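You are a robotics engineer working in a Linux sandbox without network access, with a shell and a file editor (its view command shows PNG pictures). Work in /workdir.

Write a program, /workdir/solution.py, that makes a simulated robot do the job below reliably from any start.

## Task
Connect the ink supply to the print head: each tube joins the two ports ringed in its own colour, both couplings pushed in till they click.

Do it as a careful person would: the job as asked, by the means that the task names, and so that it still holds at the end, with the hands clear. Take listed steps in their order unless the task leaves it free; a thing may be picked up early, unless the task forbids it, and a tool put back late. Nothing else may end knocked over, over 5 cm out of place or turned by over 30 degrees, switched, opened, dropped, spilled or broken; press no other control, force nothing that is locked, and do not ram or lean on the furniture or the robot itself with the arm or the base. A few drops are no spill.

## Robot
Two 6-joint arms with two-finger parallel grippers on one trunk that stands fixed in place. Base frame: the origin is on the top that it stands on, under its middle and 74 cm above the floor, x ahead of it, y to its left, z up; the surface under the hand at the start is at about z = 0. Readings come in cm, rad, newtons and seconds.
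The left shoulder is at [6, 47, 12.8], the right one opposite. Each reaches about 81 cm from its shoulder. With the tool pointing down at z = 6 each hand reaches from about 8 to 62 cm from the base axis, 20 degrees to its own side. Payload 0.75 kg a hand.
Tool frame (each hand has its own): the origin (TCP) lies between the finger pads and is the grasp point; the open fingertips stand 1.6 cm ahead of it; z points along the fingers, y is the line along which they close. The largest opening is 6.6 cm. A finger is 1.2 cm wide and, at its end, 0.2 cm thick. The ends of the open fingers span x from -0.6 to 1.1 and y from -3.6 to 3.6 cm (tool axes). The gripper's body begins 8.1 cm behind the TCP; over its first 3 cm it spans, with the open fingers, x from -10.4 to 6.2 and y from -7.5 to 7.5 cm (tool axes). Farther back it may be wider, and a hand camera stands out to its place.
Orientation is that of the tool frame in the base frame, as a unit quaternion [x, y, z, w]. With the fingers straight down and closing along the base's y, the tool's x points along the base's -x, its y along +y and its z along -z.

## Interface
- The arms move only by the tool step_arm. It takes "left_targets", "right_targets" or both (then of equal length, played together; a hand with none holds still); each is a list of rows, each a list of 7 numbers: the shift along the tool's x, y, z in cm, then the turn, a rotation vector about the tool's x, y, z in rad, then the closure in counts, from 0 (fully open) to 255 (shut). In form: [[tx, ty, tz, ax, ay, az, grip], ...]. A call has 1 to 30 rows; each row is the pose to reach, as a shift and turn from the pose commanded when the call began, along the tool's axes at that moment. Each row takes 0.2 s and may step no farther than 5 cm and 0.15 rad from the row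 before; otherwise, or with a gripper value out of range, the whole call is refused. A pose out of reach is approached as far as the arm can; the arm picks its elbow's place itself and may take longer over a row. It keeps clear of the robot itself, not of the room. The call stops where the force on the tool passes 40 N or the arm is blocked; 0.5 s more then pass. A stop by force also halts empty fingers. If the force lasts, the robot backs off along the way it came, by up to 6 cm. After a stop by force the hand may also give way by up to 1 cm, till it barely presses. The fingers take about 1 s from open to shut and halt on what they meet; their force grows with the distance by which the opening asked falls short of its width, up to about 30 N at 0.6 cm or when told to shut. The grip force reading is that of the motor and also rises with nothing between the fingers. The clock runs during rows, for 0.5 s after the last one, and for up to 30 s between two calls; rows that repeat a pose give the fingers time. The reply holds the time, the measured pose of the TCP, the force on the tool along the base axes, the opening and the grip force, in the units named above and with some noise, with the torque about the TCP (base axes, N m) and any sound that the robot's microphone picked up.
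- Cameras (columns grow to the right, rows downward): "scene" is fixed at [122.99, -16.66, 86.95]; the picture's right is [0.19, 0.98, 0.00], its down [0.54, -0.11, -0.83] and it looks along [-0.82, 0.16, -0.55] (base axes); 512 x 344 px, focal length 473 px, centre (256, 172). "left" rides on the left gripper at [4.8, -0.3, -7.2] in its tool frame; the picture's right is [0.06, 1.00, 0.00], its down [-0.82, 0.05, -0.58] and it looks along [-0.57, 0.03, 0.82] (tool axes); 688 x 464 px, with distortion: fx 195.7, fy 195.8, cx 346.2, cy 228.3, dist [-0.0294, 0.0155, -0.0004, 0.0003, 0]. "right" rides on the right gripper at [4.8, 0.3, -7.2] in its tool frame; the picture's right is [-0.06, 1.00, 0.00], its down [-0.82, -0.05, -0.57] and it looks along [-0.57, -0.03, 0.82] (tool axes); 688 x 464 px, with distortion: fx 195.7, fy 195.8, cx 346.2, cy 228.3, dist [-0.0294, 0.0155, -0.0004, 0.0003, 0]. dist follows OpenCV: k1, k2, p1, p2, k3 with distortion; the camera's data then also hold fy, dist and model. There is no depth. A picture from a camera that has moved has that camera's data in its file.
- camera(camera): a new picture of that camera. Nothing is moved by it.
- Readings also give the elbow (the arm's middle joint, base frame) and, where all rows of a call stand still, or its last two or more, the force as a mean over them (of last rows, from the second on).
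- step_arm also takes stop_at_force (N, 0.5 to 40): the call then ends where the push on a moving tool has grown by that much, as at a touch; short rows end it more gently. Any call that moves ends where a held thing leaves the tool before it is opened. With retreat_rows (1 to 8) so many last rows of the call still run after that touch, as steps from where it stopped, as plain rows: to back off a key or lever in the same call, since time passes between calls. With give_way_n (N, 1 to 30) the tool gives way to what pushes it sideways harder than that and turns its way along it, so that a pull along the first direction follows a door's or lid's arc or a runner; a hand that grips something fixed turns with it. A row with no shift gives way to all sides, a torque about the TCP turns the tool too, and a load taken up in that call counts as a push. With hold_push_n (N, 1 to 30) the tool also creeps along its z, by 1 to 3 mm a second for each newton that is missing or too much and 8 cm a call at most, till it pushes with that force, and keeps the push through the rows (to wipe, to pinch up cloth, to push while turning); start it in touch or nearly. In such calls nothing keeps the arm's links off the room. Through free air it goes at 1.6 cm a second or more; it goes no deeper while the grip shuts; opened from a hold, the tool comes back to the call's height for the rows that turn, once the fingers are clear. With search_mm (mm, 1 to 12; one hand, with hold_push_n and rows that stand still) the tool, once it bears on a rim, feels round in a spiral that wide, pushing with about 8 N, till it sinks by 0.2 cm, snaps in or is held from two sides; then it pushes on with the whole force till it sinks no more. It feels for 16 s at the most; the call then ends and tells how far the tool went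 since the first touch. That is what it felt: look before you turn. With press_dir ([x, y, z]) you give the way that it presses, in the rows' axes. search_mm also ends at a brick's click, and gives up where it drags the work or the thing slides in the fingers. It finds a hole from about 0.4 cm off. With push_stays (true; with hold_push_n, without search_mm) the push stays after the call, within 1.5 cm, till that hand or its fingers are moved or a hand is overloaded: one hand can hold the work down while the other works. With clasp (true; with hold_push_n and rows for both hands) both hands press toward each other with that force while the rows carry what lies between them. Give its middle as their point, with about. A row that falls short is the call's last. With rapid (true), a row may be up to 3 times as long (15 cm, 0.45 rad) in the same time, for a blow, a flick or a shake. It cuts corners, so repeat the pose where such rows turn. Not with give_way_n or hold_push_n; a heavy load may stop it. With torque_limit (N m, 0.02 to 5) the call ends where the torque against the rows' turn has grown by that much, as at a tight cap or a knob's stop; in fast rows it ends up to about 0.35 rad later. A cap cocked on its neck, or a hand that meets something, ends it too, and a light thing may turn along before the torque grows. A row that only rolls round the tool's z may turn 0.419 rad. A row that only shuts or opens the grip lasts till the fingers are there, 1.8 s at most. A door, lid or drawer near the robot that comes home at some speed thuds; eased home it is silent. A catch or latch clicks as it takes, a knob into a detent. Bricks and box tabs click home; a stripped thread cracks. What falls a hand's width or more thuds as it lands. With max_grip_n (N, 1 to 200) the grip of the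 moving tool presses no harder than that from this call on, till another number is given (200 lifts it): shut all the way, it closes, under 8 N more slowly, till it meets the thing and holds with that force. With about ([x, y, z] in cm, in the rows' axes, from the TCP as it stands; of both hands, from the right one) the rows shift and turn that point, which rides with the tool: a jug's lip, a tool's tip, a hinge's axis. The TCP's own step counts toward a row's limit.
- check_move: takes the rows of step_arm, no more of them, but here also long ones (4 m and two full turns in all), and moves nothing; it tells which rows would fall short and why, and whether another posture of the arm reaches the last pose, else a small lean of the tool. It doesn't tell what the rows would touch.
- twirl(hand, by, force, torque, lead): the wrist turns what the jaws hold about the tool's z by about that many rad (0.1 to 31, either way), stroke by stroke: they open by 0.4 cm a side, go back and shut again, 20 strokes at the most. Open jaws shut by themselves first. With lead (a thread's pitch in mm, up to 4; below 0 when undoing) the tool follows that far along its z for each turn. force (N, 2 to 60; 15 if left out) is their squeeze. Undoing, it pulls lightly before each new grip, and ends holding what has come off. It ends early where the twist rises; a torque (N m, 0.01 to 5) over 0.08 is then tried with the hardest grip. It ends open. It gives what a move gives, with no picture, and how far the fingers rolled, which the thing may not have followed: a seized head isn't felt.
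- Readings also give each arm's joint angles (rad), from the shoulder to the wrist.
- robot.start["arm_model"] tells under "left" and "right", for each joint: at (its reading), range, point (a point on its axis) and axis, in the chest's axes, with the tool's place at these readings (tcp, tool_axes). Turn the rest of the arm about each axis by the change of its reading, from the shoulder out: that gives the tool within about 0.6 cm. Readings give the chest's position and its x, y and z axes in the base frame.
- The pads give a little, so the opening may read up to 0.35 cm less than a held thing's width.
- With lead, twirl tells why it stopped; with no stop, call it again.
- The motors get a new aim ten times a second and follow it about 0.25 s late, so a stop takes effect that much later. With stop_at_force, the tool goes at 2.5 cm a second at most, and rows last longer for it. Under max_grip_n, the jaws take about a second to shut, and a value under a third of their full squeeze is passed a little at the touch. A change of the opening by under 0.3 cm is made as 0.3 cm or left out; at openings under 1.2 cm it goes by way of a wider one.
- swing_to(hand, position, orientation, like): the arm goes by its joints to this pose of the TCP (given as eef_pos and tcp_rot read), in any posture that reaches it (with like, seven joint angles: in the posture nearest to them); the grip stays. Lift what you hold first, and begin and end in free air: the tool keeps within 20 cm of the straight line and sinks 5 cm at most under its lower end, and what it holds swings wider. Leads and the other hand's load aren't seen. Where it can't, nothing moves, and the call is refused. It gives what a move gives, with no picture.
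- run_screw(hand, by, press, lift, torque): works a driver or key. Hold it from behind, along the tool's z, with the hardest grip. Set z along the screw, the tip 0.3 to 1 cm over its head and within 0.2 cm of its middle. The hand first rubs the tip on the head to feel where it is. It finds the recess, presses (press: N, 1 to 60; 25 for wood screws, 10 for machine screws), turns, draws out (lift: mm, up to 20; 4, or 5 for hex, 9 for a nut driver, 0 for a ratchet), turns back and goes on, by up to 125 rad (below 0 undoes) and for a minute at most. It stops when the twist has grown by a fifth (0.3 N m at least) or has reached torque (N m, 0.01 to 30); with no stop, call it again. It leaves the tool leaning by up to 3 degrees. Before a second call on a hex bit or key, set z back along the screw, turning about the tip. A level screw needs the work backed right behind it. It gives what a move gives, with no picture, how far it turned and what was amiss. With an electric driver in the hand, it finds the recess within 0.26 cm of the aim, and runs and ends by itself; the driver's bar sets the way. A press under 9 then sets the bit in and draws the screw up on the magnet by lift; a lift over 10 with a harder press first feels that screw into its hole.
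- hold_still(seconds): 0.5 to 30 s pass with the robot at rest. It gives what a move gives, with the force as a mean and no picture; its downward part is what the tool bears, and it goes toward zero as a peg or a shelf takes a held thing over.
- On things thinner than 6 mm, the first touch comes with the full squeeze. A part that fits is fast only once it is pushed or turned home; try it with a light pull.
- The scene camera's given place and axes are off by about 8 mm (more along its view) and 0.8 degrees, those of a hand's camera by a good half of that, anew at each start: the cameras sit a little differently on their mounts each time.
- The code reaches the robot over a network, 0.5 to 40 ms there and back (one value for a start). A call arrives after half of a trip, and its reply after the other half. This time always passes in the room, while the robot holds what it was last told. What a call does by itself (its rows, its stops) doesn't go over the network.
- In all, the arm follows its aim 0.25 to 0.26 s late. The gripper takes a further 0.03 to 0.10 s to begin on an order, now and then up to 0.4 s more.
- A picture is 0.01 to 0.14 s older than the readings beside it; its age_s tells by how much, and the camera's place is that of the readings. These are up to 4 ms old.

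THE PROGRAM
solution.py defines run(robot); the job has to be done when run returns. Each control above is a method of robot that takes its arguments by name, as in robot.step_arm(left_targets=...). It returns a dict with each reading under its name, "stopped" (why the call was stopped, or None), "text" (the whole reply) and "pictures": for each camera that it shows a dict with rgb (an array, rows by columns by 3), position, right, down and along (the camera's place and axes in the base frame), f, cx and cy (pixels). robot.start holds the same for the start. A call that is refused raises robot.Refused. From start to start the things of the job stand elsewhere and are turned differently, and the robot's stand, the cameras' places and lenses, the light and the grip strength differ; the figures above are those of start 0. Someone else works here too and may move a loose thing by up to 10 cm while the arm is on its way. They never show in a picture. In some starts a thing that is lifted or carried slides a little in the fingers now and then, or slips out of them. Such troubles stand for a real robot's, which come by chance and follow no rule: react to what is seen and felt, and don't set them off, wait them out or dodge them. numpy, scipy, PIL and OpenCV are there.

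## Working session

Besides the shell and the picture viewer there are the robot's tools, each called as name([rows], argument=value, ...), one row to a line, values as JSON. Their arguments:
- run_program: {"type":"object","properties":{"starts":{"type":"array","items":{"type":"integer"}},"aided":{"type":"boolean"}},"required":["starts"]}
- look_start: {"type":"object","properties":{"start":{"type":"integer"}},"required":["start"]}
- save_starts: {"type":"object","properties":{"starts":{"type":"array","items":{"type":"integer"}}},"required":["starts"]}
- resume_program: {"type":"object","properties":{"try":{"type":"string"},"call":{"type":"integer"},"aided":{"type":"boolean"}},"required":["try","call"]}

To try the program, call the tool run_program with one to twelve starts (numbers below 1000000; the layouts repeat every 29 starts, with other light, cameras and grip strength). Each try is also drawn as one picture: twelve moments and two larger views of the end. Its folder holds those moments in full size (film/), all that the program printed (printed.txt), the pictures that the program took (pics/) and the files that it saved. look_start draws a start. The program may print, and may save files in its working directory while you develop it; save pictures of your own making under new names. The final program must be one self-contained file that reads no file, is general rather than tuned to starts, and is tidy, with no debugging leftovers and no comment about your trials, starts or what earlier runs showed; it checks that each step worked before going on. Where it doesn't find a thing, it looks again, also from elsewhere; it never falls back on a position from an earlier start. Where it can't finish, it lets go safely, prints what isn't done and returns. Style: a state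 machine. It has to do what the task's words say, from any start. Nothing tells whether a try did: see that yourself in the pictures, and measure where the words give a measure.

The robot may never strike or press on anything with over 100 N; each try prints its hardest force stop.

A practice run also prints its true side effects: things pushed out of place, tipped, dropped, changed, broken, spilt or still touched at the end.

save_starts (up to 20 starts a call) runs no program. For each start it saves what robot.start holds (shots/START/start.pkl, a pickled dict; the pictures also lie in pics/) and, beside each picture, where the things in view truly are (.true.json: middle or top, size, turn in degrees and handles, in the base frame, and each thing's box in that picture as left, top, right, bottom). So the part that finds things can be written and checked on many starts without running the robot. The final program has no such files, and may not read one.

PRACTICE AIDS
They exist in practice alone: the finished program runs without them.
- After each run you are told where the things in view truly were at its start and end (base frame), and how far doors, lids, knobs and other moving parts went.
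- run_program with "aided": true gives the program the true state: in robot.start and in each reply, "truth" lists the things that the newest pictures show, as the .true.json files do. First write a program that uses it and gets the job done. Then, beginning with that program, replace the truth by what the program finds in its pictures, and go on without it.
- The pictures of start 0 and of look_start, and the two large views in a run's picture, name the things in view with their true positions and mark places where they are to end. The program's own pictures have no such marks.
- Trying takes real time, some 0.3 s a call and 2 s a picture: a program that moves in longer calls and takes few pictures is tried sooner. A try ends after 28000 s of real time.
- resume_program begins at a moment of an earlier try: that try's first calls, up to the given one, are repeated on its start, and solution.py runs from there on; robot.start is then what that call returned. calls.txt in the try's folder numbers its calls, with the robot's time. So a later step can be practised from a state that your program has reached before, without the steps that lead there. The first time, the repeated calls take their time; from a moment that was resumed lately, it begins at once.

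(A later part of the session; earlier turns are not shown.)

run_program(starts=[7036,7037,7038,7039,7040,7041,7042,7043,7044,7045,7046,7047])

```text
start 7036: the program ran to its end; ended at 688 s after 525 calls; force stops 0; side effects: none; picture: runs/050_start7036/film.png
truly, at the start (base frame, cm): yellow ink tube middle [40.6, 12.7, 0.3]; yellow coupling middle [41.6, -13.5, 0.7], turned -178.0 degrees; yellow coupling middle [39.6, 39.0, 0.7], turned 2.0 degrees; black ink tube middle [37.0, 0.2, 0.3]; black coupling middle [35.4, -26.0, 0.7], turned 177.0 degrees; black coupling middle [38.7, 26.4, 0.7], turned -4.0 degrees; green ink tube middle [35.2, 17.2, 0.3]; green coupling middle [34.0, -9.0, 0.7], turned 178.0 degrees; green coupling middle [36.4, 43.4, 0.7], turned 178.0 degrees; pink ink tube middle [21.7, -6.0, 0.3]; pink coupling middle [24.5, -32.2, 0.7], turned 6.0 degrees; pink coupling middle [18.8, 20.1, 0.7], turned -174.0 degrees; white ink tube middle [30.1, 7.4, 0.3]; white coupling middle [29.9, -18.9, 0.7], turned -167.0 degrees; white coupling middle [30.3, 33.7, 0.7], turned -1.0 degrees; blue ink tube middle [25.5, 12.3, 0.3]
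truly, at the end (base frame, cm): yellow ink tube middle [26.6, 9.9, 3.0]; yellow coupling middle [17.2, -9.2, 4.0], turned -77.0 degrees; yellow coupling middle [17.4, 29.5, 4.0], turned 95.0 degrees; black ink tube middle [27.1, -4.1, 2.7]; black coupling middle [17.2, -22.8, 4.0], turned 97.0 degrees; black coupling middle [17.3, 14.3, 4.0], turned 121.0 degrees; green ink tube middle [29.6, 12.6, 1.8]; green coupling middle [17.2, -0.3, 4.0], turned -103.0 degrees; green coupling middle [17.2, 25.7, 4.0], turned 89.0 degrees; pink ink tube middle [29.7, -1.0, 1.8]; pink coupling middle [17.2, -13.8, 4.0], turned 90.0 degrees; pink coupling middle [17.2, 10.5, 4.0], turned 91.0 degrees; white ink tube middle [29.9, 6.5, 1.8]; white coupling middle [17.2, -4.8, 4.0], turned -122.0 degrees; white coupling middle [17.2, 18.1, 4.0], turned 89.0 degrees; blue ink tube middle [25.4, 1.7, 1.7]

start 7037: the program ran to its end; ended at 793 s after 612 calls; force stops 0; side effects: none; picture: runs/050_start7037/film.png
truly, at the start (base frame, cm): yellow ink tube middle [41.7, 2.2, 0.3]; yellow coupling middle [41.6, -24.1, 0.7], turned 180.0 degrees; yellow coupling middle [42.0, 28.5, 0.7], turned -1.0 degrees; black ink tube middle [37.4, 0.8, 0.3]; black coupling middle [38.1, -25.5, 0.7], turned -178.0 degrees; black coupling middle [36.8, 27.1, 0.7], turned 1.0 degrees; green ink tube middle [34.3, 9.3, 0.3]; green coupling middle [34.1, -17.0, 0.7], turned 180.0 degrees; green coupling middle [34.4, 35.5, 0.7], turned -180.0 degrees; pink ink tube middle [28.0, -4.8, 0.3]; pink coupling middle [25.0, -30.9, 0.7], turned -7.0 degrees; pink coupling middle [30.9, 21.3, 0.7], turned 174.0 degrees; white ink tube middle [19.6, 11.6, 0.3]; white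 coupling middle [19.4, -14.7, 0.7], turned -167.0 degrees; white coupling middle [19.7, 37.9, 0.7], turned -1.0 degrees; blue ink tube middle [25.3, 8.7, 0.3]
truly, at the end (base frame, cm): yellow ink tube middle [26.6, 9.9, 2.9]; yellow coupling middle [17.2, -9.3, 4.0], turned -103.0 degrees; yellow coupling middle [17.2, 29.5, 4.0], turned 93.0 degrees; black ink tube middle [27.2, -4.1, 2.6]; black coupling middle [17.2, -22.8, 4.0], turned 88.0 degrees; black coupling middle [17.2, 14.3, 4.0], turned 91.0 degrees; green ink tube middle [29.6, 12.4, 1.8]; green coupling middle [17.2, -0.3, 4.0], turned 90.0 degrees; green coupling middle [17.2, 25.7, 4.0], turned 89.0 degrees; pink ink tube middle [29.6, -1.6, 1.7]; pink coupling middle [17.2, -13.8, 4.0], turned 93.0 degrees; pink coupling middle [17.2, 10.5, 4.0], turned -87.0 degrees; white ink tube middle [29.8, 6.4, 1.6]; white coupling middle [17.2, -4.8, 4.0], turned 93.0 degrees; white coupling middle [17.2, 18.1, 4.0], turned -88.0 degrees; blue ink tube middle [25.4, 1.8, 1.7]

start 7038: the program ran to its end; ended at 795 s after 587 calls; force stops 0; side effects: none; picture: runs/050_start7038/film.png
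truly, at the start (base frame, cm): yellow ink tube middle [42.6, 1.5, 0.3]; yellow coupling middle [42.7, -24.8, 0.7], turned -180.0 degrees; yellow coupling middle [42.5, 27.8, 0.7], turned 0.0 degrees; black ink tube middle [38.6, -8.7, 0.3]; black coupling middle [37.9, -34.9, 0.7], turned 179.0 degrees; black coupling middle [39.4, 17.6, 0.7], turned -2.0 degrees; green ink tube middle [26.8, 7.8, 0.4]; green coupling middle [17.6, -16.8, 0.7], turned 160.0 degrees; green coupling middle [37.8, 31.4, 0.7], turned 131.0 degrees; pink ink tube middle [30.7, -9.4, 0.3]; pink coupling middle [28.3, -35.4, 0.7], turned -4.0 degrees; pink coupling middle [37.4, 15.7, 0.7], turned 153.0 degrees; white ink tube middle [30.4, 13.3, 0.3]; white coupling middle [27.1, -12.8, 0.7], turned 175.0 degrees; white coupling middle [33.7, 39.3, 0.7], turned -8.0 degrees; blue ink tube middle [21.0, -5.3, 0.4]
truly, at the end (base frame, cm): yellow ink tube middle [26.5, 4.9, 2.9]; yellow coupling middle [17.2, -14.3, 4.0], turned 99.0 degrees; yellow coupling middle [17.2, 24.5, 4.0], turned 85.0 degrees; black ink tube middle [27.2, -9.2, 2.5]; black coupling middle [17.2, -27.8, 4.0], turned 84.0 degrees; black coupling middle [17.2, 9.3, 4.0], turned 90.0 degrees; green ink tube middle [28.5, 5.6, 1.7]; green coupling middle [17.2, -5.3, 4.0], turned -139.0 degrees; green coupling middle [17.2, 20.7, 4.0], turned 90.0 degrees; pink ink tube middle [29.7, -6.5, 1.7]; pink coupling middle [17.2, -18.8, 4.0], turned 104.0 degrees; pink coupling middle [17.2, 5.5, 4.0], turned 92.0 degrees; white ink tube middle [29.9, 1.4, 1.6]; white coupling middle [17.2, -9.8, 4.0], turned -94.0 degrees; white coupling middle [17.2, 13.1, 4.0], turned -98.0 degrees; blue ink tube middle [25.4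, -3.2, 1.7]

start 7039: the program ran to its end; ended at 671 s after 507 calls; force stops 0; side effects: none; picture: runs/050_start7039/film.png
truly, at the start (base frame, cm): yellow ink tube middle [44.3, 0.0, 0.3]; yellow coupling middle [44.2, -26.3, 0.7], turned 180.0 degrees; yellow coupling middle [44.5, 26.2, 0.7], turned 0.0 degrees; black ink tube middle [39.9, -4.4, 0.3]; black coupling middle [40.4, -30.7, 0.7], turned -179.0 degrees; black coupling middle [39.4, 21.9, 0.7], turned 1.0 degrees; green ink tube middle [30.0, 10.1, 0.5]; green coupling middle [34.9, -15.7, 0.7], turned -177.0 degrees; green coupling middle [24.5, 35.7, 0.7], turned 10.0 degrees; pink ink tube middle [29.5, -10.7, 0.3]; pink coupling middle [29.4, -37.0, 0.7], turned -1.0 degrees; pink coupling middle [30.4, 15.5, 0.7], turned 178.0 degrees; white ink tube middle [35.6, 10.3, 0.3]; white coupling middle [28.8, -14.8, 1.2], turned -148.0 degrees; white coupling middle [39.0, 36.3, 0.7], turned -8.0 degrees; blue ink tube middle [25.0, -4.0, 0.3]
truly, at the end (base frame, cm): yellow ink tube middle [26.6, 5.1, 2.9]; yellow coupling middle [17.2, -14.2, 4.0], turned 62.0 degrees; yellow coupling middle [17.2, 24.5, 4.0], turned 86.0 degrees; black ink tube middle [27.1, -9.1, 2.5]; black coupling middle [17.2, -27.8, 4.0], turned 96.0 degrees; black coupling middle [17.2, 9.3, 4.0], turned 90.0 degrees; green ink tube middle [29.5, 7.4, 1.6]; green coupling middle [17.2, -5.3, 4.0], turned 91.0 degrees; green coupling middle [17.2, 20.7, 4.0], turned 89.0 degrees; pink ink tube middle [29.7, -6.8, 1.7]; pink coupling middle [17.2, -18.8, 4.0], turned 95.0 degrees; pink coupling middle [17.2, 5.5, 4.0], turned -86.0 degrees; white ink tube middle [29.9, 1.4,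 1.8]; white coupling middle [17.2, -9.8, 4.0], turned 99.0 degrees; white coupling middle [17.2, 13.1, 4.0], turned 89.0 degrees; blue ink tube middle [25.5, -3.2, 1.7]

start 7040: the program ran to its end; ended at 741 s after 578 calls; force stops 0; side effects: none; picture: runs/050_start7040/film.png
truly, at the start (base frame, cm): yellow ink tube middle [44.0, -1.0, 0.3]; yellow coupling middle [43.8, -27.3, 0.7], turned 180.0 degrees; yellow coupling middle [44.4, 25.3, 0.7], turned -1.0 degrees; black ink tube middle [40.1, -2.5, 0.4]; black coupling middle [37.4, -27.8, 0.7], turned 157.0 degrees; black coupling middle [35.3, 22.9, 0.7], turned 16.0 degrees; green ink tube middle [34.9, 4.8, 0.3]; green coupling middle [37.7, -19.5, 0.7], turned 33.0 degrees; green coupling middle [39.3, 30.1, 0.7], turned 0.0 degrees; pink ink tube middle [30.7, -2.0, 0.3]; pink coupling middle [33.2, -28.1, 0.7], turned 7.0 degrees; pink coupling middle [29.7, 24.2, 0.7], turned -177.0 degrees; white ink tube middle [20.5, 8.0, 0.3]; white coupling middle [23.6, -17.8, 0.7], turned 112.0 degrees; white coupling middle [20.3, 34.3, 0.7], turned 1.0 degrees; blue ink tube middle [22.3, -6.6, 0.3]
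truly, at the end (base frame, cm): yellow ink tube middle [26.5, 5.0, 2.8]; yellow coupling middle [17.2, -14.3, 4.0], turned -109.0 degrees; yellow coupling middle [17.2, 24.5, 4.0], turned 92.0 degrees; black ink tube middle [27.3, -9.3, 2.4]; black coupling middle [17.2, -27.7, 3.9], turned 94.0 degrees; black coupling middle [17.3, 9.3, 4.1], turned 91.0 degrees; green ink tube middle [29.6, 7.9, 1.8]; green coupling middle [17.2, -5.3, 4.0], turned 91.0 degrees; green coupling middle [17.2, 20.7, 4.0], turned -94.0 degrees; pink ink tube middle [29.7, -6.4, 1.7]; pink coupling middle [17.2, -18.8, 4.0], turned 93.0 degrees; pink coupling middle [17.2, 5.5, 4.0], turned 79.0 degrees; white ink tube middle [29.8, 1.1, 1.6]; white coupling middle [17.2, -9.8, 4.0], turned -103.0 degrees; white coupling middle [17.2, 13.1, 4.0], turned -88.0 degrees; blue ink tube middle [25.4, -3.3, 1.7]

start 7041: the program ran to its end; ended at 702 s after 535 calls; force stops 0; side effects: none; picture: runs/050_start7041/film.png
truly, at the start (base frame, cm): yellow ink tube middle [43.7, 8.3, 0.3]; yellow coupling middle [43.9, -18.0, 0.7], turned -180.0 degrees; yellow coupling middle [43.7, 34.5, 0.7], turned 0.0 degrees; black ink tube middle [40.2, -1.5, 0.3]; black coupling middle [41.6, -27.8, 0.7], turned -177.0 degrees; black coupling middle [39.0, 24.7, 0.7], turned 3.0 degrees; green ink tube middle [34.9, 7.0, 0.3]; green coupling middle [34.0, -19.2, 0.7], turned 178.0 degrees; green coupling middle [35.9, 33.3, 0.7], turned 179.0 degrees; pink ink tube middle [27.9, -10.9, 0.3]; pink coupling middle [24.8, -37.0, 0.7], turned -7.0 degrees; pink coupling middle [30.3, 15.2, 0.7], turned 175.0 degrees; white ink tube middle [24.5, 7.0, 0.3]; white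 coupling middle [23.6, -18.9, 0.7], turned 167.0 degrees; white coupling middle [22.6, 33.1, 0.7], turned 179.0 degrees; blue ink tube middle [27.2, 10.5, 0.4]
truly, at the end (base frame, cm): yellow ink tube middle [26.6, 5.0, 2.8]; yellow coupling middle [17.2, -14.2, 4.0], turned 51.0 degrees; yellow coupling middle [17.2, 24.5, 4.0], turned 87.0 degrees; black ink tube middle [27.1, -9.1, 2.5]; black coupling middle [17.2, -27.8, 4.0], turned 77.0 degrees; black coupling middle [17.2, 9.3, 4.0], turned 29.0 degrees; green ink tube middle [29.6, 7.4, 1.7]; green coupling middle [17.2, -5.3, 4.0], turned 80.0 degrees; green coupling middle [17.2, 20.7, 4.0], turned 89.0 degrees; pink ink tube middle [28.4, -3.4, 1.6]; pink coupling middle [17.2, -18.7, 4.0], turned 100.0 degrees; pink coupling middle [17.2, 5.5, 4.0], turned -89.0 degrees; white ink tube middle [29.6, -0.3, 1.6]; white coupling middle [17.2, -9.8, 4.0], turned 90.0 degrees; white coupling middle [17.2, 13.1, 4.0], turned 79.0 degrees; blue ink tube middle [25.6, -3.2, 1.8]

start 7042: the program ran to its end; ended at 811 s after 626 calls; force stops 0; side effects: none; picture: runs/050_start7042/film.png
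truly, at the start (base frame, cm): yellow ink tube middle [41.5, 13.0, 0.3]; yellow coupling middle [43.1, -13.2, 0.7], turned -176.0 degrees; yellow coupling middle [39.9, 39.2, 0.7], turned 3.0 degrees; black ink tube middle [37.5, -7.9, 0.3]; black coupling middle [36.2, -34.2, 0.7], turned 179.0 degrees; black coupling middle [38.9, 18.3, 0.7], turned -3.0 degrees; green ink tube middle [36.4, 0.8, 0.3]; green coupling middle [38.1, -25.3, 0.8], turned 105.0 degrees; green coupling middle [36.0, 27.1, 0.7], turned -1.0 degrees; pink ink tube middle [30.4, -1.9, 0.3]; pink coupling middle [30.3, -28.2, 0.7], turned 0.0 degrees; pink coupling middle [30.4, 24.4, 0.7], turned 180.0 degrees; white ink tube middle [27.2, 0.2, 0.3]; white coupling middle [27.2, -26.1, 0.7], turned -167.0 degrees; white coupling middle [27.1, 26.4, 0.7], turned 0.0 degrees; blue ink tube middle [19.7, -8.4, 0.3]
truly, at the end (base frame, cm): yellow ink tube middle [26.6, 5.0, 2.9]; yellow coupling middle [17.2, -14.2, 4.0], turned -88.0 degrees; yellow coupling middle [17.2, 24.5, 4.0], turned 92.0 degrees; black ink tube middle [27.1, -9.1, 2.6]; black coupling middle [17.2, -27.7, 4.1], turned -78.0 degrees; black coupling middle [17.2, 9.3, 4.0], turned -85.0 degrees; green ink tube middle [29.5, 7.4, 1.7]; green coupling middle [17.2, -5.3, 4.0], turned -99.0 degrees; green coupling middle [17.2, 20.7, 4.0], turned -26.0 degrees; pink ink tube middle [29.7, -6.3, 1.7]; pink coupling middle [17.2, -18.8, 4.0], turned 105.0 degrees; pink coupling middle [17.2, 5.5, 4.0], turned -87.0 degrees; white ink tube middle [29.8, 1.1, 1.6]; white coupling middle [17.2, -9.8, 4.0], turned -98.0 degrees; white coupling middle [17.2, 13.1, 4.0], turned 89.0 degrees; blue ink tube middle [25.6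, -3.2, 1.7]

start 7043: the program ran to its end; ended at 862 s after 639 calls; force stops 0; side effects: none; picture: runs/050_start7043/film.png
truly, at the start (base frame, cm): yellow ink tube middle [41.3, 11.4, 0.5]; yellow coupling middle [41.0, -14.8, 0.7], turned -179.0 degrees; yellow coupling middle [41.8, 37.7, 0.7], turned 2.0 degrees; black ink tube middle [43.6, -2.2, 0.6]; black coupling middle [46.1, -28.3, 0.7], turned -172.0 degrees; black coupling middle [40.4, 23.8, 0.7], turned 17.0 degrees; green ink tube middle [35.1, 7.1, 0.3]; green coupling middle [34.8, -19.2, 0.7], turned 180.0 degrees; green coupling middle [35.4, 33.4, 0.7], turned -180.0 degrees; pink ink tube middle [24.8, -12.0, 0.3]; pink coupling middle [26.7, -38.1, 0.7], turned 178.0 degrees; pink coupling middle [21.6, 14.0, 0.7], turned -179.0 degrees; white ink tube middle [25.1, 10.1, 0.3]; white coupling middle [28.2, -16.0, 0.7], turned 5.0 degrees; white coupling middle [21.9, 36.1, 0.7], turned 6.0 degrees; blue ink tube middle [25.3, -4.9, 0.5]
truly, at the end (base frame, cm): yellow ink tube middle [26.2, 4.1, 3.1]; yellow coupling middle [17.2, -14.3, 4.0], turned -96.0 degrees; yellow coupling middle [17.2, 24.5, 4.0], turned 85.0 degrees; black ink tube middle [26.3, -7.6, 3.2]; black coupling middle [17.2, -27.8, 4.0], turned 91.0 degrees; black coupling middle [17.2, 9.3, 4.0], turned 90.0 degrees; green ink tube middle [29.5, 7.7, 1.8]; green coupling middle [17.3, -5.3, 4.0], turned 85.0 degrees; green coupling middle [17.2, 20.7, 4.0], turned 70.0 degrees; pink ink tube middle [29.2, -5.6, 1.7]; pink coupling middle [17.2, -18.8, 4.0], turned 90.0 degrees; pink coupling middle [17.2, 5.5, 4.0], turned 90.0 degrees; white ink tube middle [29.8, 2.8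, 1.8]; white coupling middle [17.2, -9.8, 4.0], turned 98.0 degrees; white coupling middle [17.2, 13.1, 4.0], turned 90.0 degrees; blue ink tube middle [25.9, -3.1, 2.3]

start 7044: the program ran to its end; ended at 654 s after 510 calls; force stops 0; side effects: none; picture: runs/050_start7044/film.png
truly, at the start (base frame, cm): yellow ink tube middle [40.9, 7.3, 0.3]; yellow coupling middle [41.9, -18.9, 0.7], turned -178.0 degrees; yellow coupling middle [40.0, 33.6, 0.7], turned 2.0 degrees; black ink tube middle [35.6, -6.0, 0.3]; black coupling middle [34.3, -32.2, 0.7], turned 177.0 degrees; black coupling middle [37.0, 20.3, 0.7], turned -3.0 degrees; green ink tube middle [37.6, 0.1, 0.3]; green coupling middle [36.2, -26.1, 0.7], turned 177.0 degrees; green coupling middle [39.0, 26.4, 0.7], turned 178.0 degrees; pink ink tube middle [30.6, -4.2, 0.4]; pink coupling middle [28.8, -30.4, 0.7], turned 175.0 degrees; pink coupling middle [29.2, 21.8, 0.8], turned 26.0 degrees; white ink tube middle [31.8, 15.6, 0.3]; white coupling middle [26.7, -10.2, 0.7], turned 171.0 degrees; white coupling middle [36.5, 41.4, 0.7], turned -10.0 degrees; blue ink tube middle [22.9, 0.6, 0.3]
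truly, at the end (base frame, cm): yellow ink tube middle [26.6, 5.0, 2.7]; yellow coupling middle [17.2, -14.2, 4.0], turned 92.0 degrees; yellow coupling middle [17.2, 24.5, 4.0], turned 90.0 degrees; black ink tube middle [27.1, -9.2, 2.4]; black coupling middle [17.2, -27.8, 4.0], turned -125.0 degrees; black coupling middle [17.2, 9.3, 4.0], turned 93.0 degrees; green ink tube middle [29.6, 7.8, 1.8]; green coupling middle [17.2, -5.3, 4.0], turned 91.0 degrees; green coupling middle [17.2, 20.7, 4.0], turned -80.0 degrees; pink ink tube middle [29.7, -6.5, 1.6]; pink coupling middle [17.2, -18.8, 4.0], turned -93.0 degrees; pink coupling middle [17.2, 5.5, 4.0], turned 83.0 degrees; white ink tube middle [29.5, 0.0, 1.5]; white coupling middle [17.2, -9.8, 4.0], turned -98.0 degrees; white coupling middle [17.2, 13.1, 4.0], turned -80.0 degrees; blue ink tube middle [25.4, -3.2, 1.6]

start 7045: the program ran to its end; ended at 641 s after 486 calls; force stops 0; side effects: none; picture: runs/050_start7045/film.png
truly, at the start (base frame, cm): yellow ink tube middle [44.5, 3.8, 0.3]; yellow coupling middle [44.5, -22.5, 0.7], turned -180.0 degrees; yellow coupling middle [44.6, 30.0, 0.7], turned 0.0 degrees; black ink tube middle [32.6, -14.3, 0.3]; black coupling middle [28.9, -40.2, 0.7], turned -10.0 degrees; black coupling middle [40.7, 10.1, 0.7], turned 133.0 degrees; green ink tube middle [38.0, 3.7, 0.3]; green coupling middle [35.3, -22.0, 0.7], turned 161.0 degrees; green coupling middle [39.4, 29.7, 0.7], turned 168.0 degrees; pink ink tube middle [30.3, -2.5, 0.3]; pink coupling middle [29.1, -28.8, 0.7], turned -3.0 degrees; pink coupling middle [31.4, 23.7, 0.7], turned 178.0 degrees; white ink tube middle [26.0, 11.1, 0.3]; white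 coupling middle [18.6, -14.1, 0.7], turned -17.0 degrees; white coupling middle [32.4, 36.6, 0.7], turned -16.0 degrees; blue ink tube middle [21.8, 5.3, 0.4]
truly, at the end (base frame, cm): yellow ink tube middle [26.5, 5.0, 2.9]; yellow coupling middle [17.2, -14.3, 4.0], turned -87.0 degrees; yellow coupling middle [17.2, 24.5, 4.0], turned 94.0 degrees; black ink tube middle [27.1, -9.3, 2.4]; black coupling middle [17.2, -27.8, 4.0], turned -94.0 degrees; black coupling middle [17.2, 9.3, 4.0], turned 114.0 degrees; green ink tube middle [29.6, 7.9, 1.9]; green coupling middle [17.2, -5.3, 4.0], turned 90.0 degrees; green coupling middle [17.2, 20.7, 4.0], turned -96.0 degrees; pink ink tube middle [29.7, -6.6, 1.7]; pink coupling middle [17.2, -18.8, 4.0], turned 91.0 degrees; pink coupling middle [17.2, 5.5, 4.0], turned -107.0 degrees; white ink tube middle [29.8, 1.6, 1.6]; white coupling middle [17.2, -9.8, 4.0], turned -97.0 degrees; white coupling middle [17.2, 13.1, 4.0], turned 89.0 degrees; blue ink tube middle [25.4, -3.1, 1.7]

start 7046: the program ran to its end; ended at 701 s after 543 calls; force stops 0; side effects: none; picture: runs/050_start7046/film.png
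truly, at the start (base frame, cm): yellow ink tube middle [43.3, 9.0, 0.3]; yellow coupling middle [42.6, -17.3, 0.7], turned 179.0 degrees; yellow coupling middle [44.0, 35.3, 0.7], turned -2.0 degrees; black ink tube middle [40.4, -5.1, 0.3]; black coupling middle [40.9, -31.4, 0.7], turned -179.0 degrees; black coupling middle [40.2, 21.2, 0.7], turned 1.0 degrees; green ink tube middle [33.7, 14.6, 0.3]; green coupling middle [37.0, -11.4, 0.7], turned -168.0 degrees; green coupling middle [32.9, 40.8, 0.7], turned 1.0 degrees; pink ink tube middle [32.2, -7.6, 0.4]; pink coupling middle [32.2, -33.6, 0.7], turned 2.0 degrees; pink coupling middle [38.1, 17.4, 0.7], turned 148.0 degrees; white ink tube middle [28.0, 13.6, 0.3]; white coupling middle [28.5, -12.6, 0.7], turned -118.0 degrees; white coupling middle [27.3, 39.9, 0.7], turned 0.0 degrees; blue ink tube middle [25.7, 6.0, 0.4]
truly, at the end (base frame, cm): yellow ink tube middle [26.6, 5.0, 3.0]; yellow coupling middle [17.2, -14.3, 4.0], turned 110.0 degrees; yellow coupling middle [17.2, 24.5, 4.0], turned 91.0 degrees; black ink tube middle [27.2, -9.1, 2.6]; black coupling middle [17.2, -27.7, 4.0], turned 87.0 degrees; black coupling middle [17.2, 9.3, 4.0], turned 87.0 degrees; green ink tube middle [29.6, 7.6, 1.8]; green coupling middle [17.2, -5.3, 4.0], turned 91.0 degrees; green coupling middle [17.2, 20.7, 4.0], turned -84.0 degrees; pink ink tube middle [29.7, -6.5, 1.7]; pink coupling middle [17.2, -18.8, 4.0], turned 91.0 degrees; pink coupling middle [17.2, 5.5, 4.0], turned 91.0 degrees; white ink tube middle [29.7, 2.2, 1.7]; white coupling middle [17.2, -9.8, 4.0], turned 90.0 degrees; white coupling middle [17.2, 13.1, 4.0], turned 78.0 degrees; blue ink tube middle [25.6, -3.3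, 2.1]

start 7047: the program ran to its end; ended at 726 s after 562 calls; force stops 0; side effects: none; picture: runs/050_start7047/film.png
truly, at the start (base frame, cm): yellow ink tube middle [38.9, 15.7, 0.3]; yellow coupling middle [41.6, -10.4, 0.7], turned -171.0 degrees; yellow coupling middle [36.0, 41.8, 0.7], turned 5.0 degrees; black ink tube middle [38.6, -7.7, 0.3]; black coupling middle [38.2, -33.9, 0.7], turned -1.0 degrees; black coupling middle [41.0, 18.3, 0.8], turned 143.0 degrees; green ink tube middle [32.7, 10.5, 0.3]; green coupling middle [36.0, -15.5, 0.7], turned -173.0 degrees; green coupling middle [29.2, 36.6, 0.7], turned -172.0 degrees; pink ink tube middle [25.6, -4.9, 0.4]; pink coupling middle [33.1, -29.3, 0.7], turned -177.0 degrees; pink coupling middle [20.4, 19.2, 0.7], turned -19.0 degrees; white ink tube middle [29.4, 9.7, 0.4]; white coupling middle [24.2, -14.8, 0.8], turned 108.0 degrees; white coupling middle [25.0, 35.1, 0.7], turned 16.0 degrees; blue ink tube middle [23.6, -7.0, 0.3]
truly, at the end (base frame, cm): yellow ink tube middle [26.5, 5.0, 2.9]; yellow coupling middle [17.2, -14.2, 4.0], turned 78.0 degrees; yellow coupling middle [17.2, 24.5, 4.0], turned 89.0 degrees; black ink tube middle [27.2, -8.9, 2.6]; black coupling middle [17.2, -27.7, 4.0], turned 88.0 degrees; black coupling middle [17.2, 9.3, 4.0], turned 88.0 degrees; green ink tube middle [29.6, 7.8, 1.7]; green coupling middle [17.2, -5.3, 4.0], turned 94.0 degrees; green coupling middle [17.2, 20.7, 4.0], turned 29.0 degrees; pink ink tube middle [27.4, -4.7, 1.7]; pink coupling middle [17.2, -18.8, 4.0], turned -92.0 degrees; pink coupling middle [17.2, 5.5, 4.0], turned 97.0 degrees; white ink tube middle [29.5, -0.7, 1.6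]; white coupling middle [17.2, -9.8, 4.0], turned -94.0 degrees; white coupling middle [17.2, 13.1, 4.0], turned 87.0 degrees; blue ink tube middle [25.9, -3.1, 1.8]
```

```bash
cd /workdir; for r in runs/050_start*; do echo $r $(wc -c < $r/printed.txt) $(grep -ci "snap\|click" $r/calls.txt); done; ls runs/050_start7036; tail -5 runs/050_start7036/calls.txt | cut -c1-300; ls runs/050_start7036/pics | tail -12; cat runs/050_start7036/printed.txt
```

```text
runs/050_start7036 0 0
runs/050_start7037 0 0
runs/050_start7038 0 0
runs/050_start7039 0 0
runs/050_start7040 0 0
runs/050_start7041 0 0
runs/050_start7042 0 0
runs/050_start7043 0 0
runs/050_start7044 0 0
runs/050_start7045 0 0
runs/050_start7046 0 0
runs/050_start7047 0 0
calls.txt
film
film.png
pics
printed.txt
solution.py
521 683.9 s step_arm
522 683.9 s camera
523 685.5 s step_arm
524 685.5 s camera
525 688.2 s step_arm
545_left.json
545_left.png
550_left.json
550_left.png
567_left.json
567_left.png
569_left.json
569_left.png
572_right.json
572_right.png
574_right.json
574_right.png
```

View /workdir/runs/050_start7036/film.png

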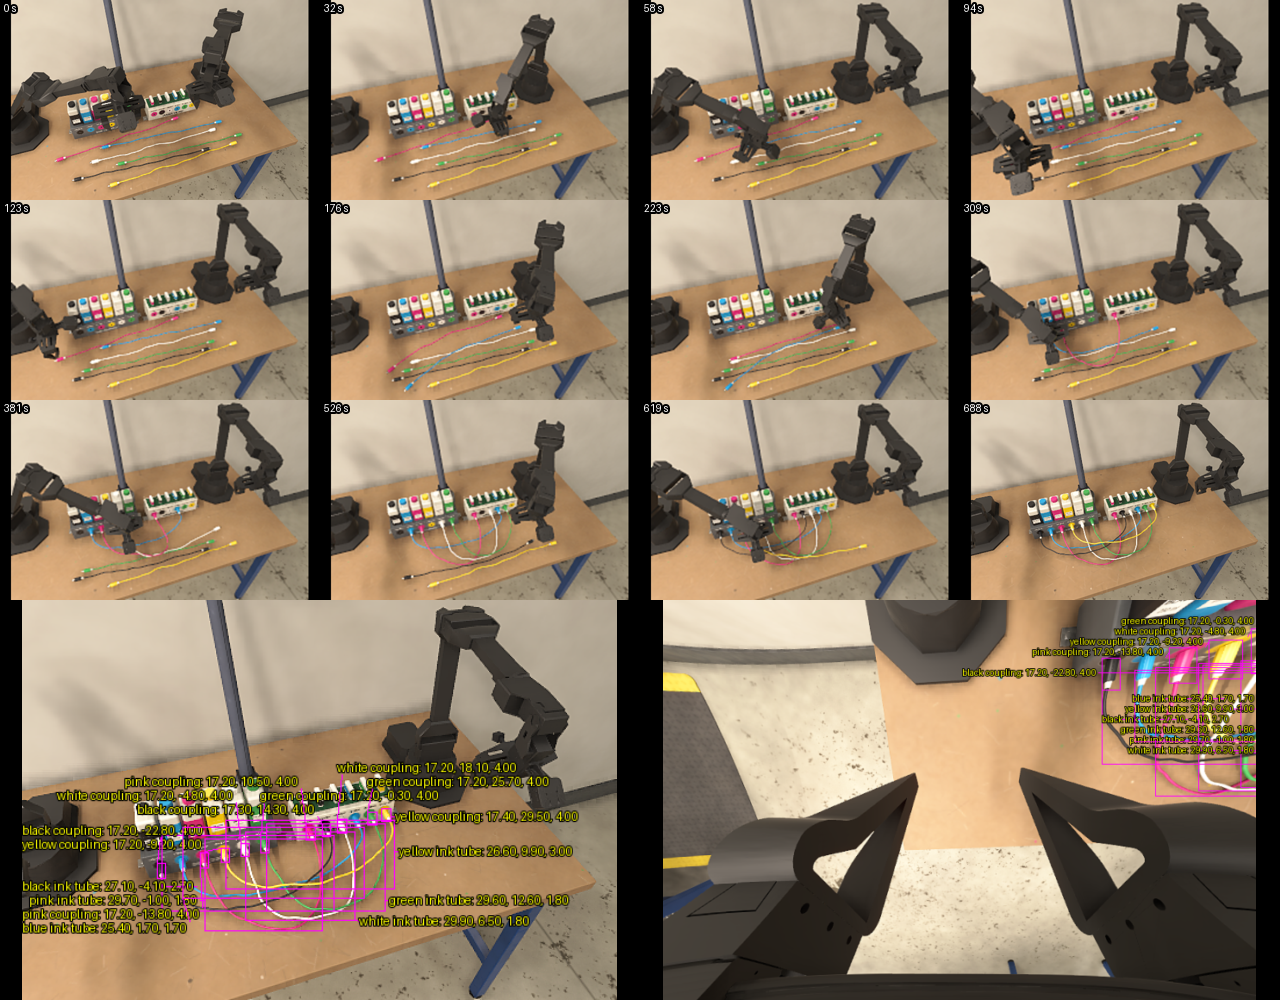

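```bash
cd /workdir; python3 - <<'E'
import cv2,numpy as np
ims=[]
for n in ('545','550','567','569'):
    im=cv2.imread(f'runs/050_start7036/pics/{n}_left.png')
    ims.append(cv2.resize(im[0:300,100:600],None,fx=1.5,fy=1.5,interpolation=cv2.INTER_CUBIC))
cv2.imwrite('v/m.png',np.vstack([np.hstack(ims[:2]),np.hstack(ims[2:])]))
E
grep -n "def stand_off" -A32 src/d_row.py; grep -n "LATCH" src/a_head.py
```

```text
26:LATCHED_DEPTH = 0.92
27:LATCH_PLAY = 0.42
```

View /workdir/v/m.png

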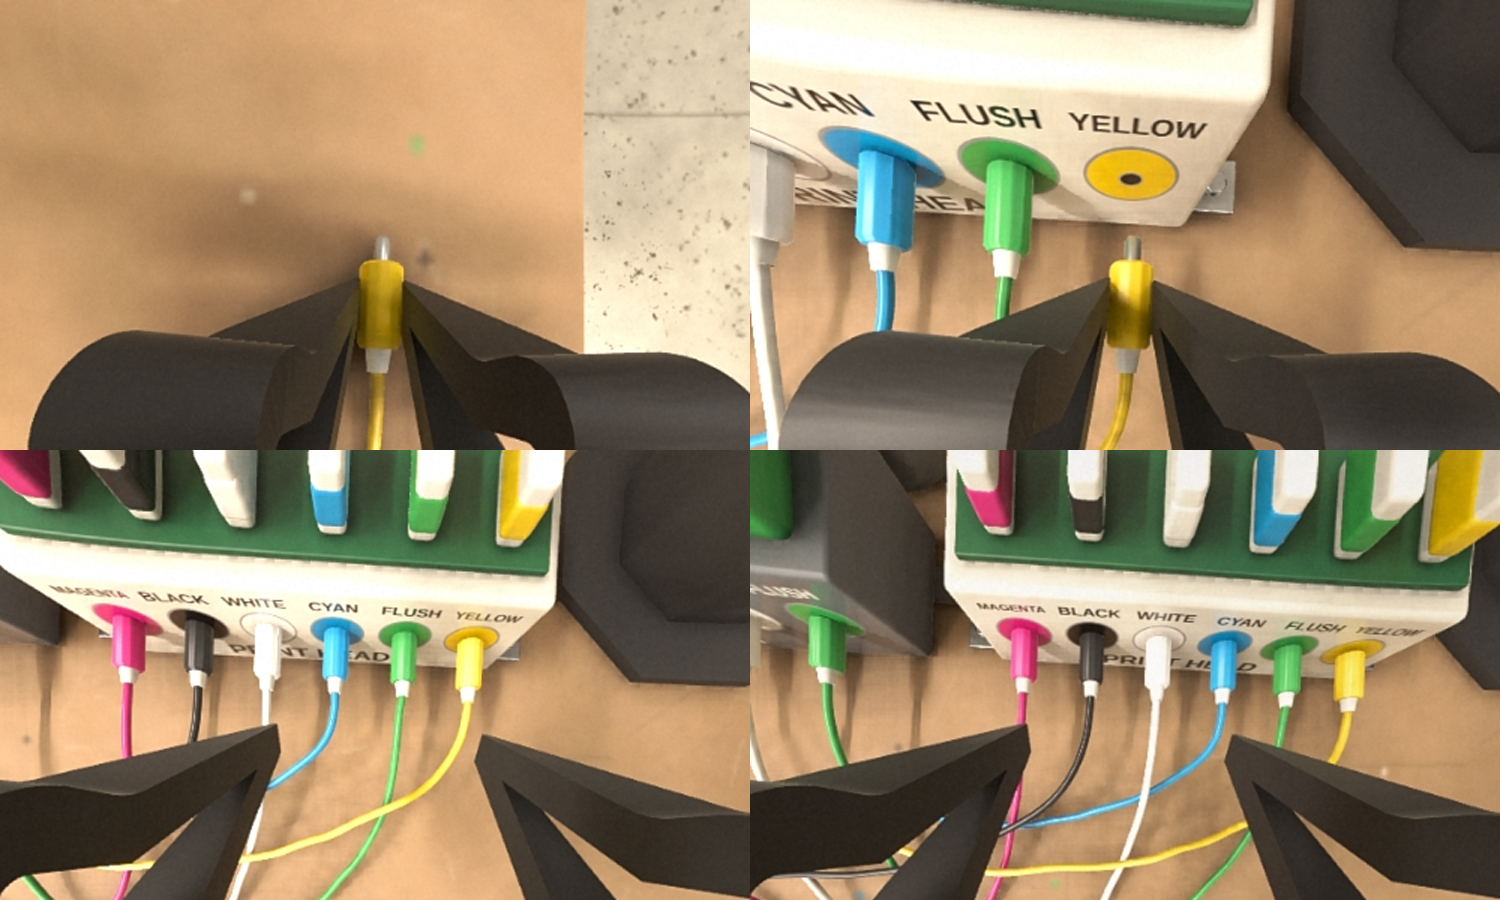

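```bash
cd /workdir; cat > dev/ends.py <<'E'
import cv2,numpy as np,glob,sys,os
runs=sorted(glob.glob('runs/%s_start*'%sys.argv[1]))[int(sys.argv[2]):int(sys.argv[3])]
rows=[]
for r in runs:
    t=[]
    for side in ('left','right'):
        f=sorted(glob.glob(r+'/pics/*_%s.png'%side),key=lambda p:int(os.path.basename(p).split('_')[0]))[-2:]
        for p in f:
            im=cv2.imread(p)[50:230,150:540].copy()
            cv2.putText(im,r[-4:]+' '+os.path.basename(p)[:-4],(3,172),0,0.45,(0,0,255),1)
            t.append(im)
    rows.append(np.hstack(t))
cv2.imwrite(sys.argv[4],np.vstack(rows))
E
python3 dev/ends.py 050 0 6 v/e1.png; python3 dev/ends.py 050 6 12 v/e2.png; cat dev/seat.py | head -50; grep -n "def stand_off" -A32 src/*.py | cut -d- -f3-
```

```text
def dipfit(view, middle, ahead, tip=2.24, body=1.27, collar=2.06, sat=0.2):
    rims = mirrored([[tip, 0.1, 0.1], [tip, 0.03, 0.1], [body, 0.1, 0.62], [body, 0.38, 0.5], [body, 0.52, 0.35],
                     [-1.3, 0.53, -0.35], [-1.3, 0.2, 0.4], [-collar, 0.08, 0.2], [-collar, 0.26, -0.18]])
    light = cv2.GaussianBlur(np.log(view.image + 20), (0, 0), 0.8)
    edges = np.tanh(np.linalg.norm(np.gradient(light, axis=0), axis=-1) / sat)
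    across = np.cross(UP, ahead); across/=np.linalg.norm(across)
    axes = np.column_stack([ahead, across, np.cross(ahead, across)])
    shifts = np.array(list(itertools.product(np.arange(-0.5, 0.3, 0.025), (-0.08, 0, 0.08), np.arange(-0.3, 0.75, 0.1))))
    angles = np.arange(-6, 41, 2)
    fits = np.array([sample(edges, view.pixels(middle + (shifts[:, None] + rims @ rotation([0, np.radians(a), 0]).T) @ axes.T)).mean(-1) for a in angles])
    i,j=np.unravel_index(fits.argmax(),fits.shape)
    return angles[i], shifts[j][0], shifts[j][2], fits.max(), fits.max()-fits[angles<=2].max()
def seat(v,m,a,**k): return dipfit(v,m+a*(front_edge(v,m,a) or 0),a,**k)
src/e_map.py:170:def stand_off(view, fingers, row, colour):
    """How far short of home the coupling of this colour stands in its port; None if it isn't seen."""
    outs, shifts = np.arange(1.6, 3.9, 0.025), np.arange(-0.3, 1.0, 0.025)
    sides = np.array([0.5, 0.58] if colour == 'white' else [0.05, 0.15, 0.25, 0.5, 0.58])
    sides = np.r_[sides, -sides]
    pixels = view.pixels(row.port(colour) + np.outer(sides, row.along)[:, None] + np.outer(outs, row.out))
    rgb = sample(view.image, pixels)
    body = rgb[:, outs < 2.3]
    if (sample(fingers.astype(np.float32), pixels).max() > 0
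            or hue_scores(body, table_colour(view))[colour].mean() < 0.25):
        return None
    # The body ends where its own colour does; its shoulders show a little farther out.
    unlike = np.linalg.norm(rgb - np.median(body, 1, keepdims=True), axis=-1)
    steps = ndimage.gaussian_filter1d(unlike, 4, axis=1, order=1)
    score = np.mean([np.interp(shifts + 2.58 + 0.12 * (abs(side) > 0.4), outs, step)
                     for side, step in zip(sides, steps)], 0)
    dbg('seat', colour, shifts[score.argmax()], score.max())  #dbg
    return shifts[score.argmax()] if score.max() > 4 and shifts[score.argmax()] > -0.17 else None


def front_edge(view, middle, ahead):
    """How far a held coupling sits ahead of where its middle is thought to be, or None."""
    table = table_colour(view)
    steps = np.arange(-3.6, 3.6, 0.025)
    shifts = np.arange(-1.0, 1.0, 0.025)
    score = 0
    for sides, end, sign, weight in (((0.38, 0.46, 0.54), BODY_HALF, 1, 1.0), ((0.05, 0.1), STEM_END, 1, 0.6),
                                     ((0.48, 0.55), -BODY_HALF, -1, 0.5)):
        sides = np.r_[sides, -np.array(sides)]
        rise = np.sqrt(BODY_RADIUS ** 2 - sides ** 2) * (end != STEM_END)
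        lines = middle + np.outer(sides, np.cross(UP, ahead)) + np.outer(rise, UP)
        rgb = sample(view.image, view.pixels(lines[:, None] + np.outer(steps, ahead)))
        r, g, b = np.moveaxis(np.log((rgb + 6) / (table + 6)), -1, 0)
```

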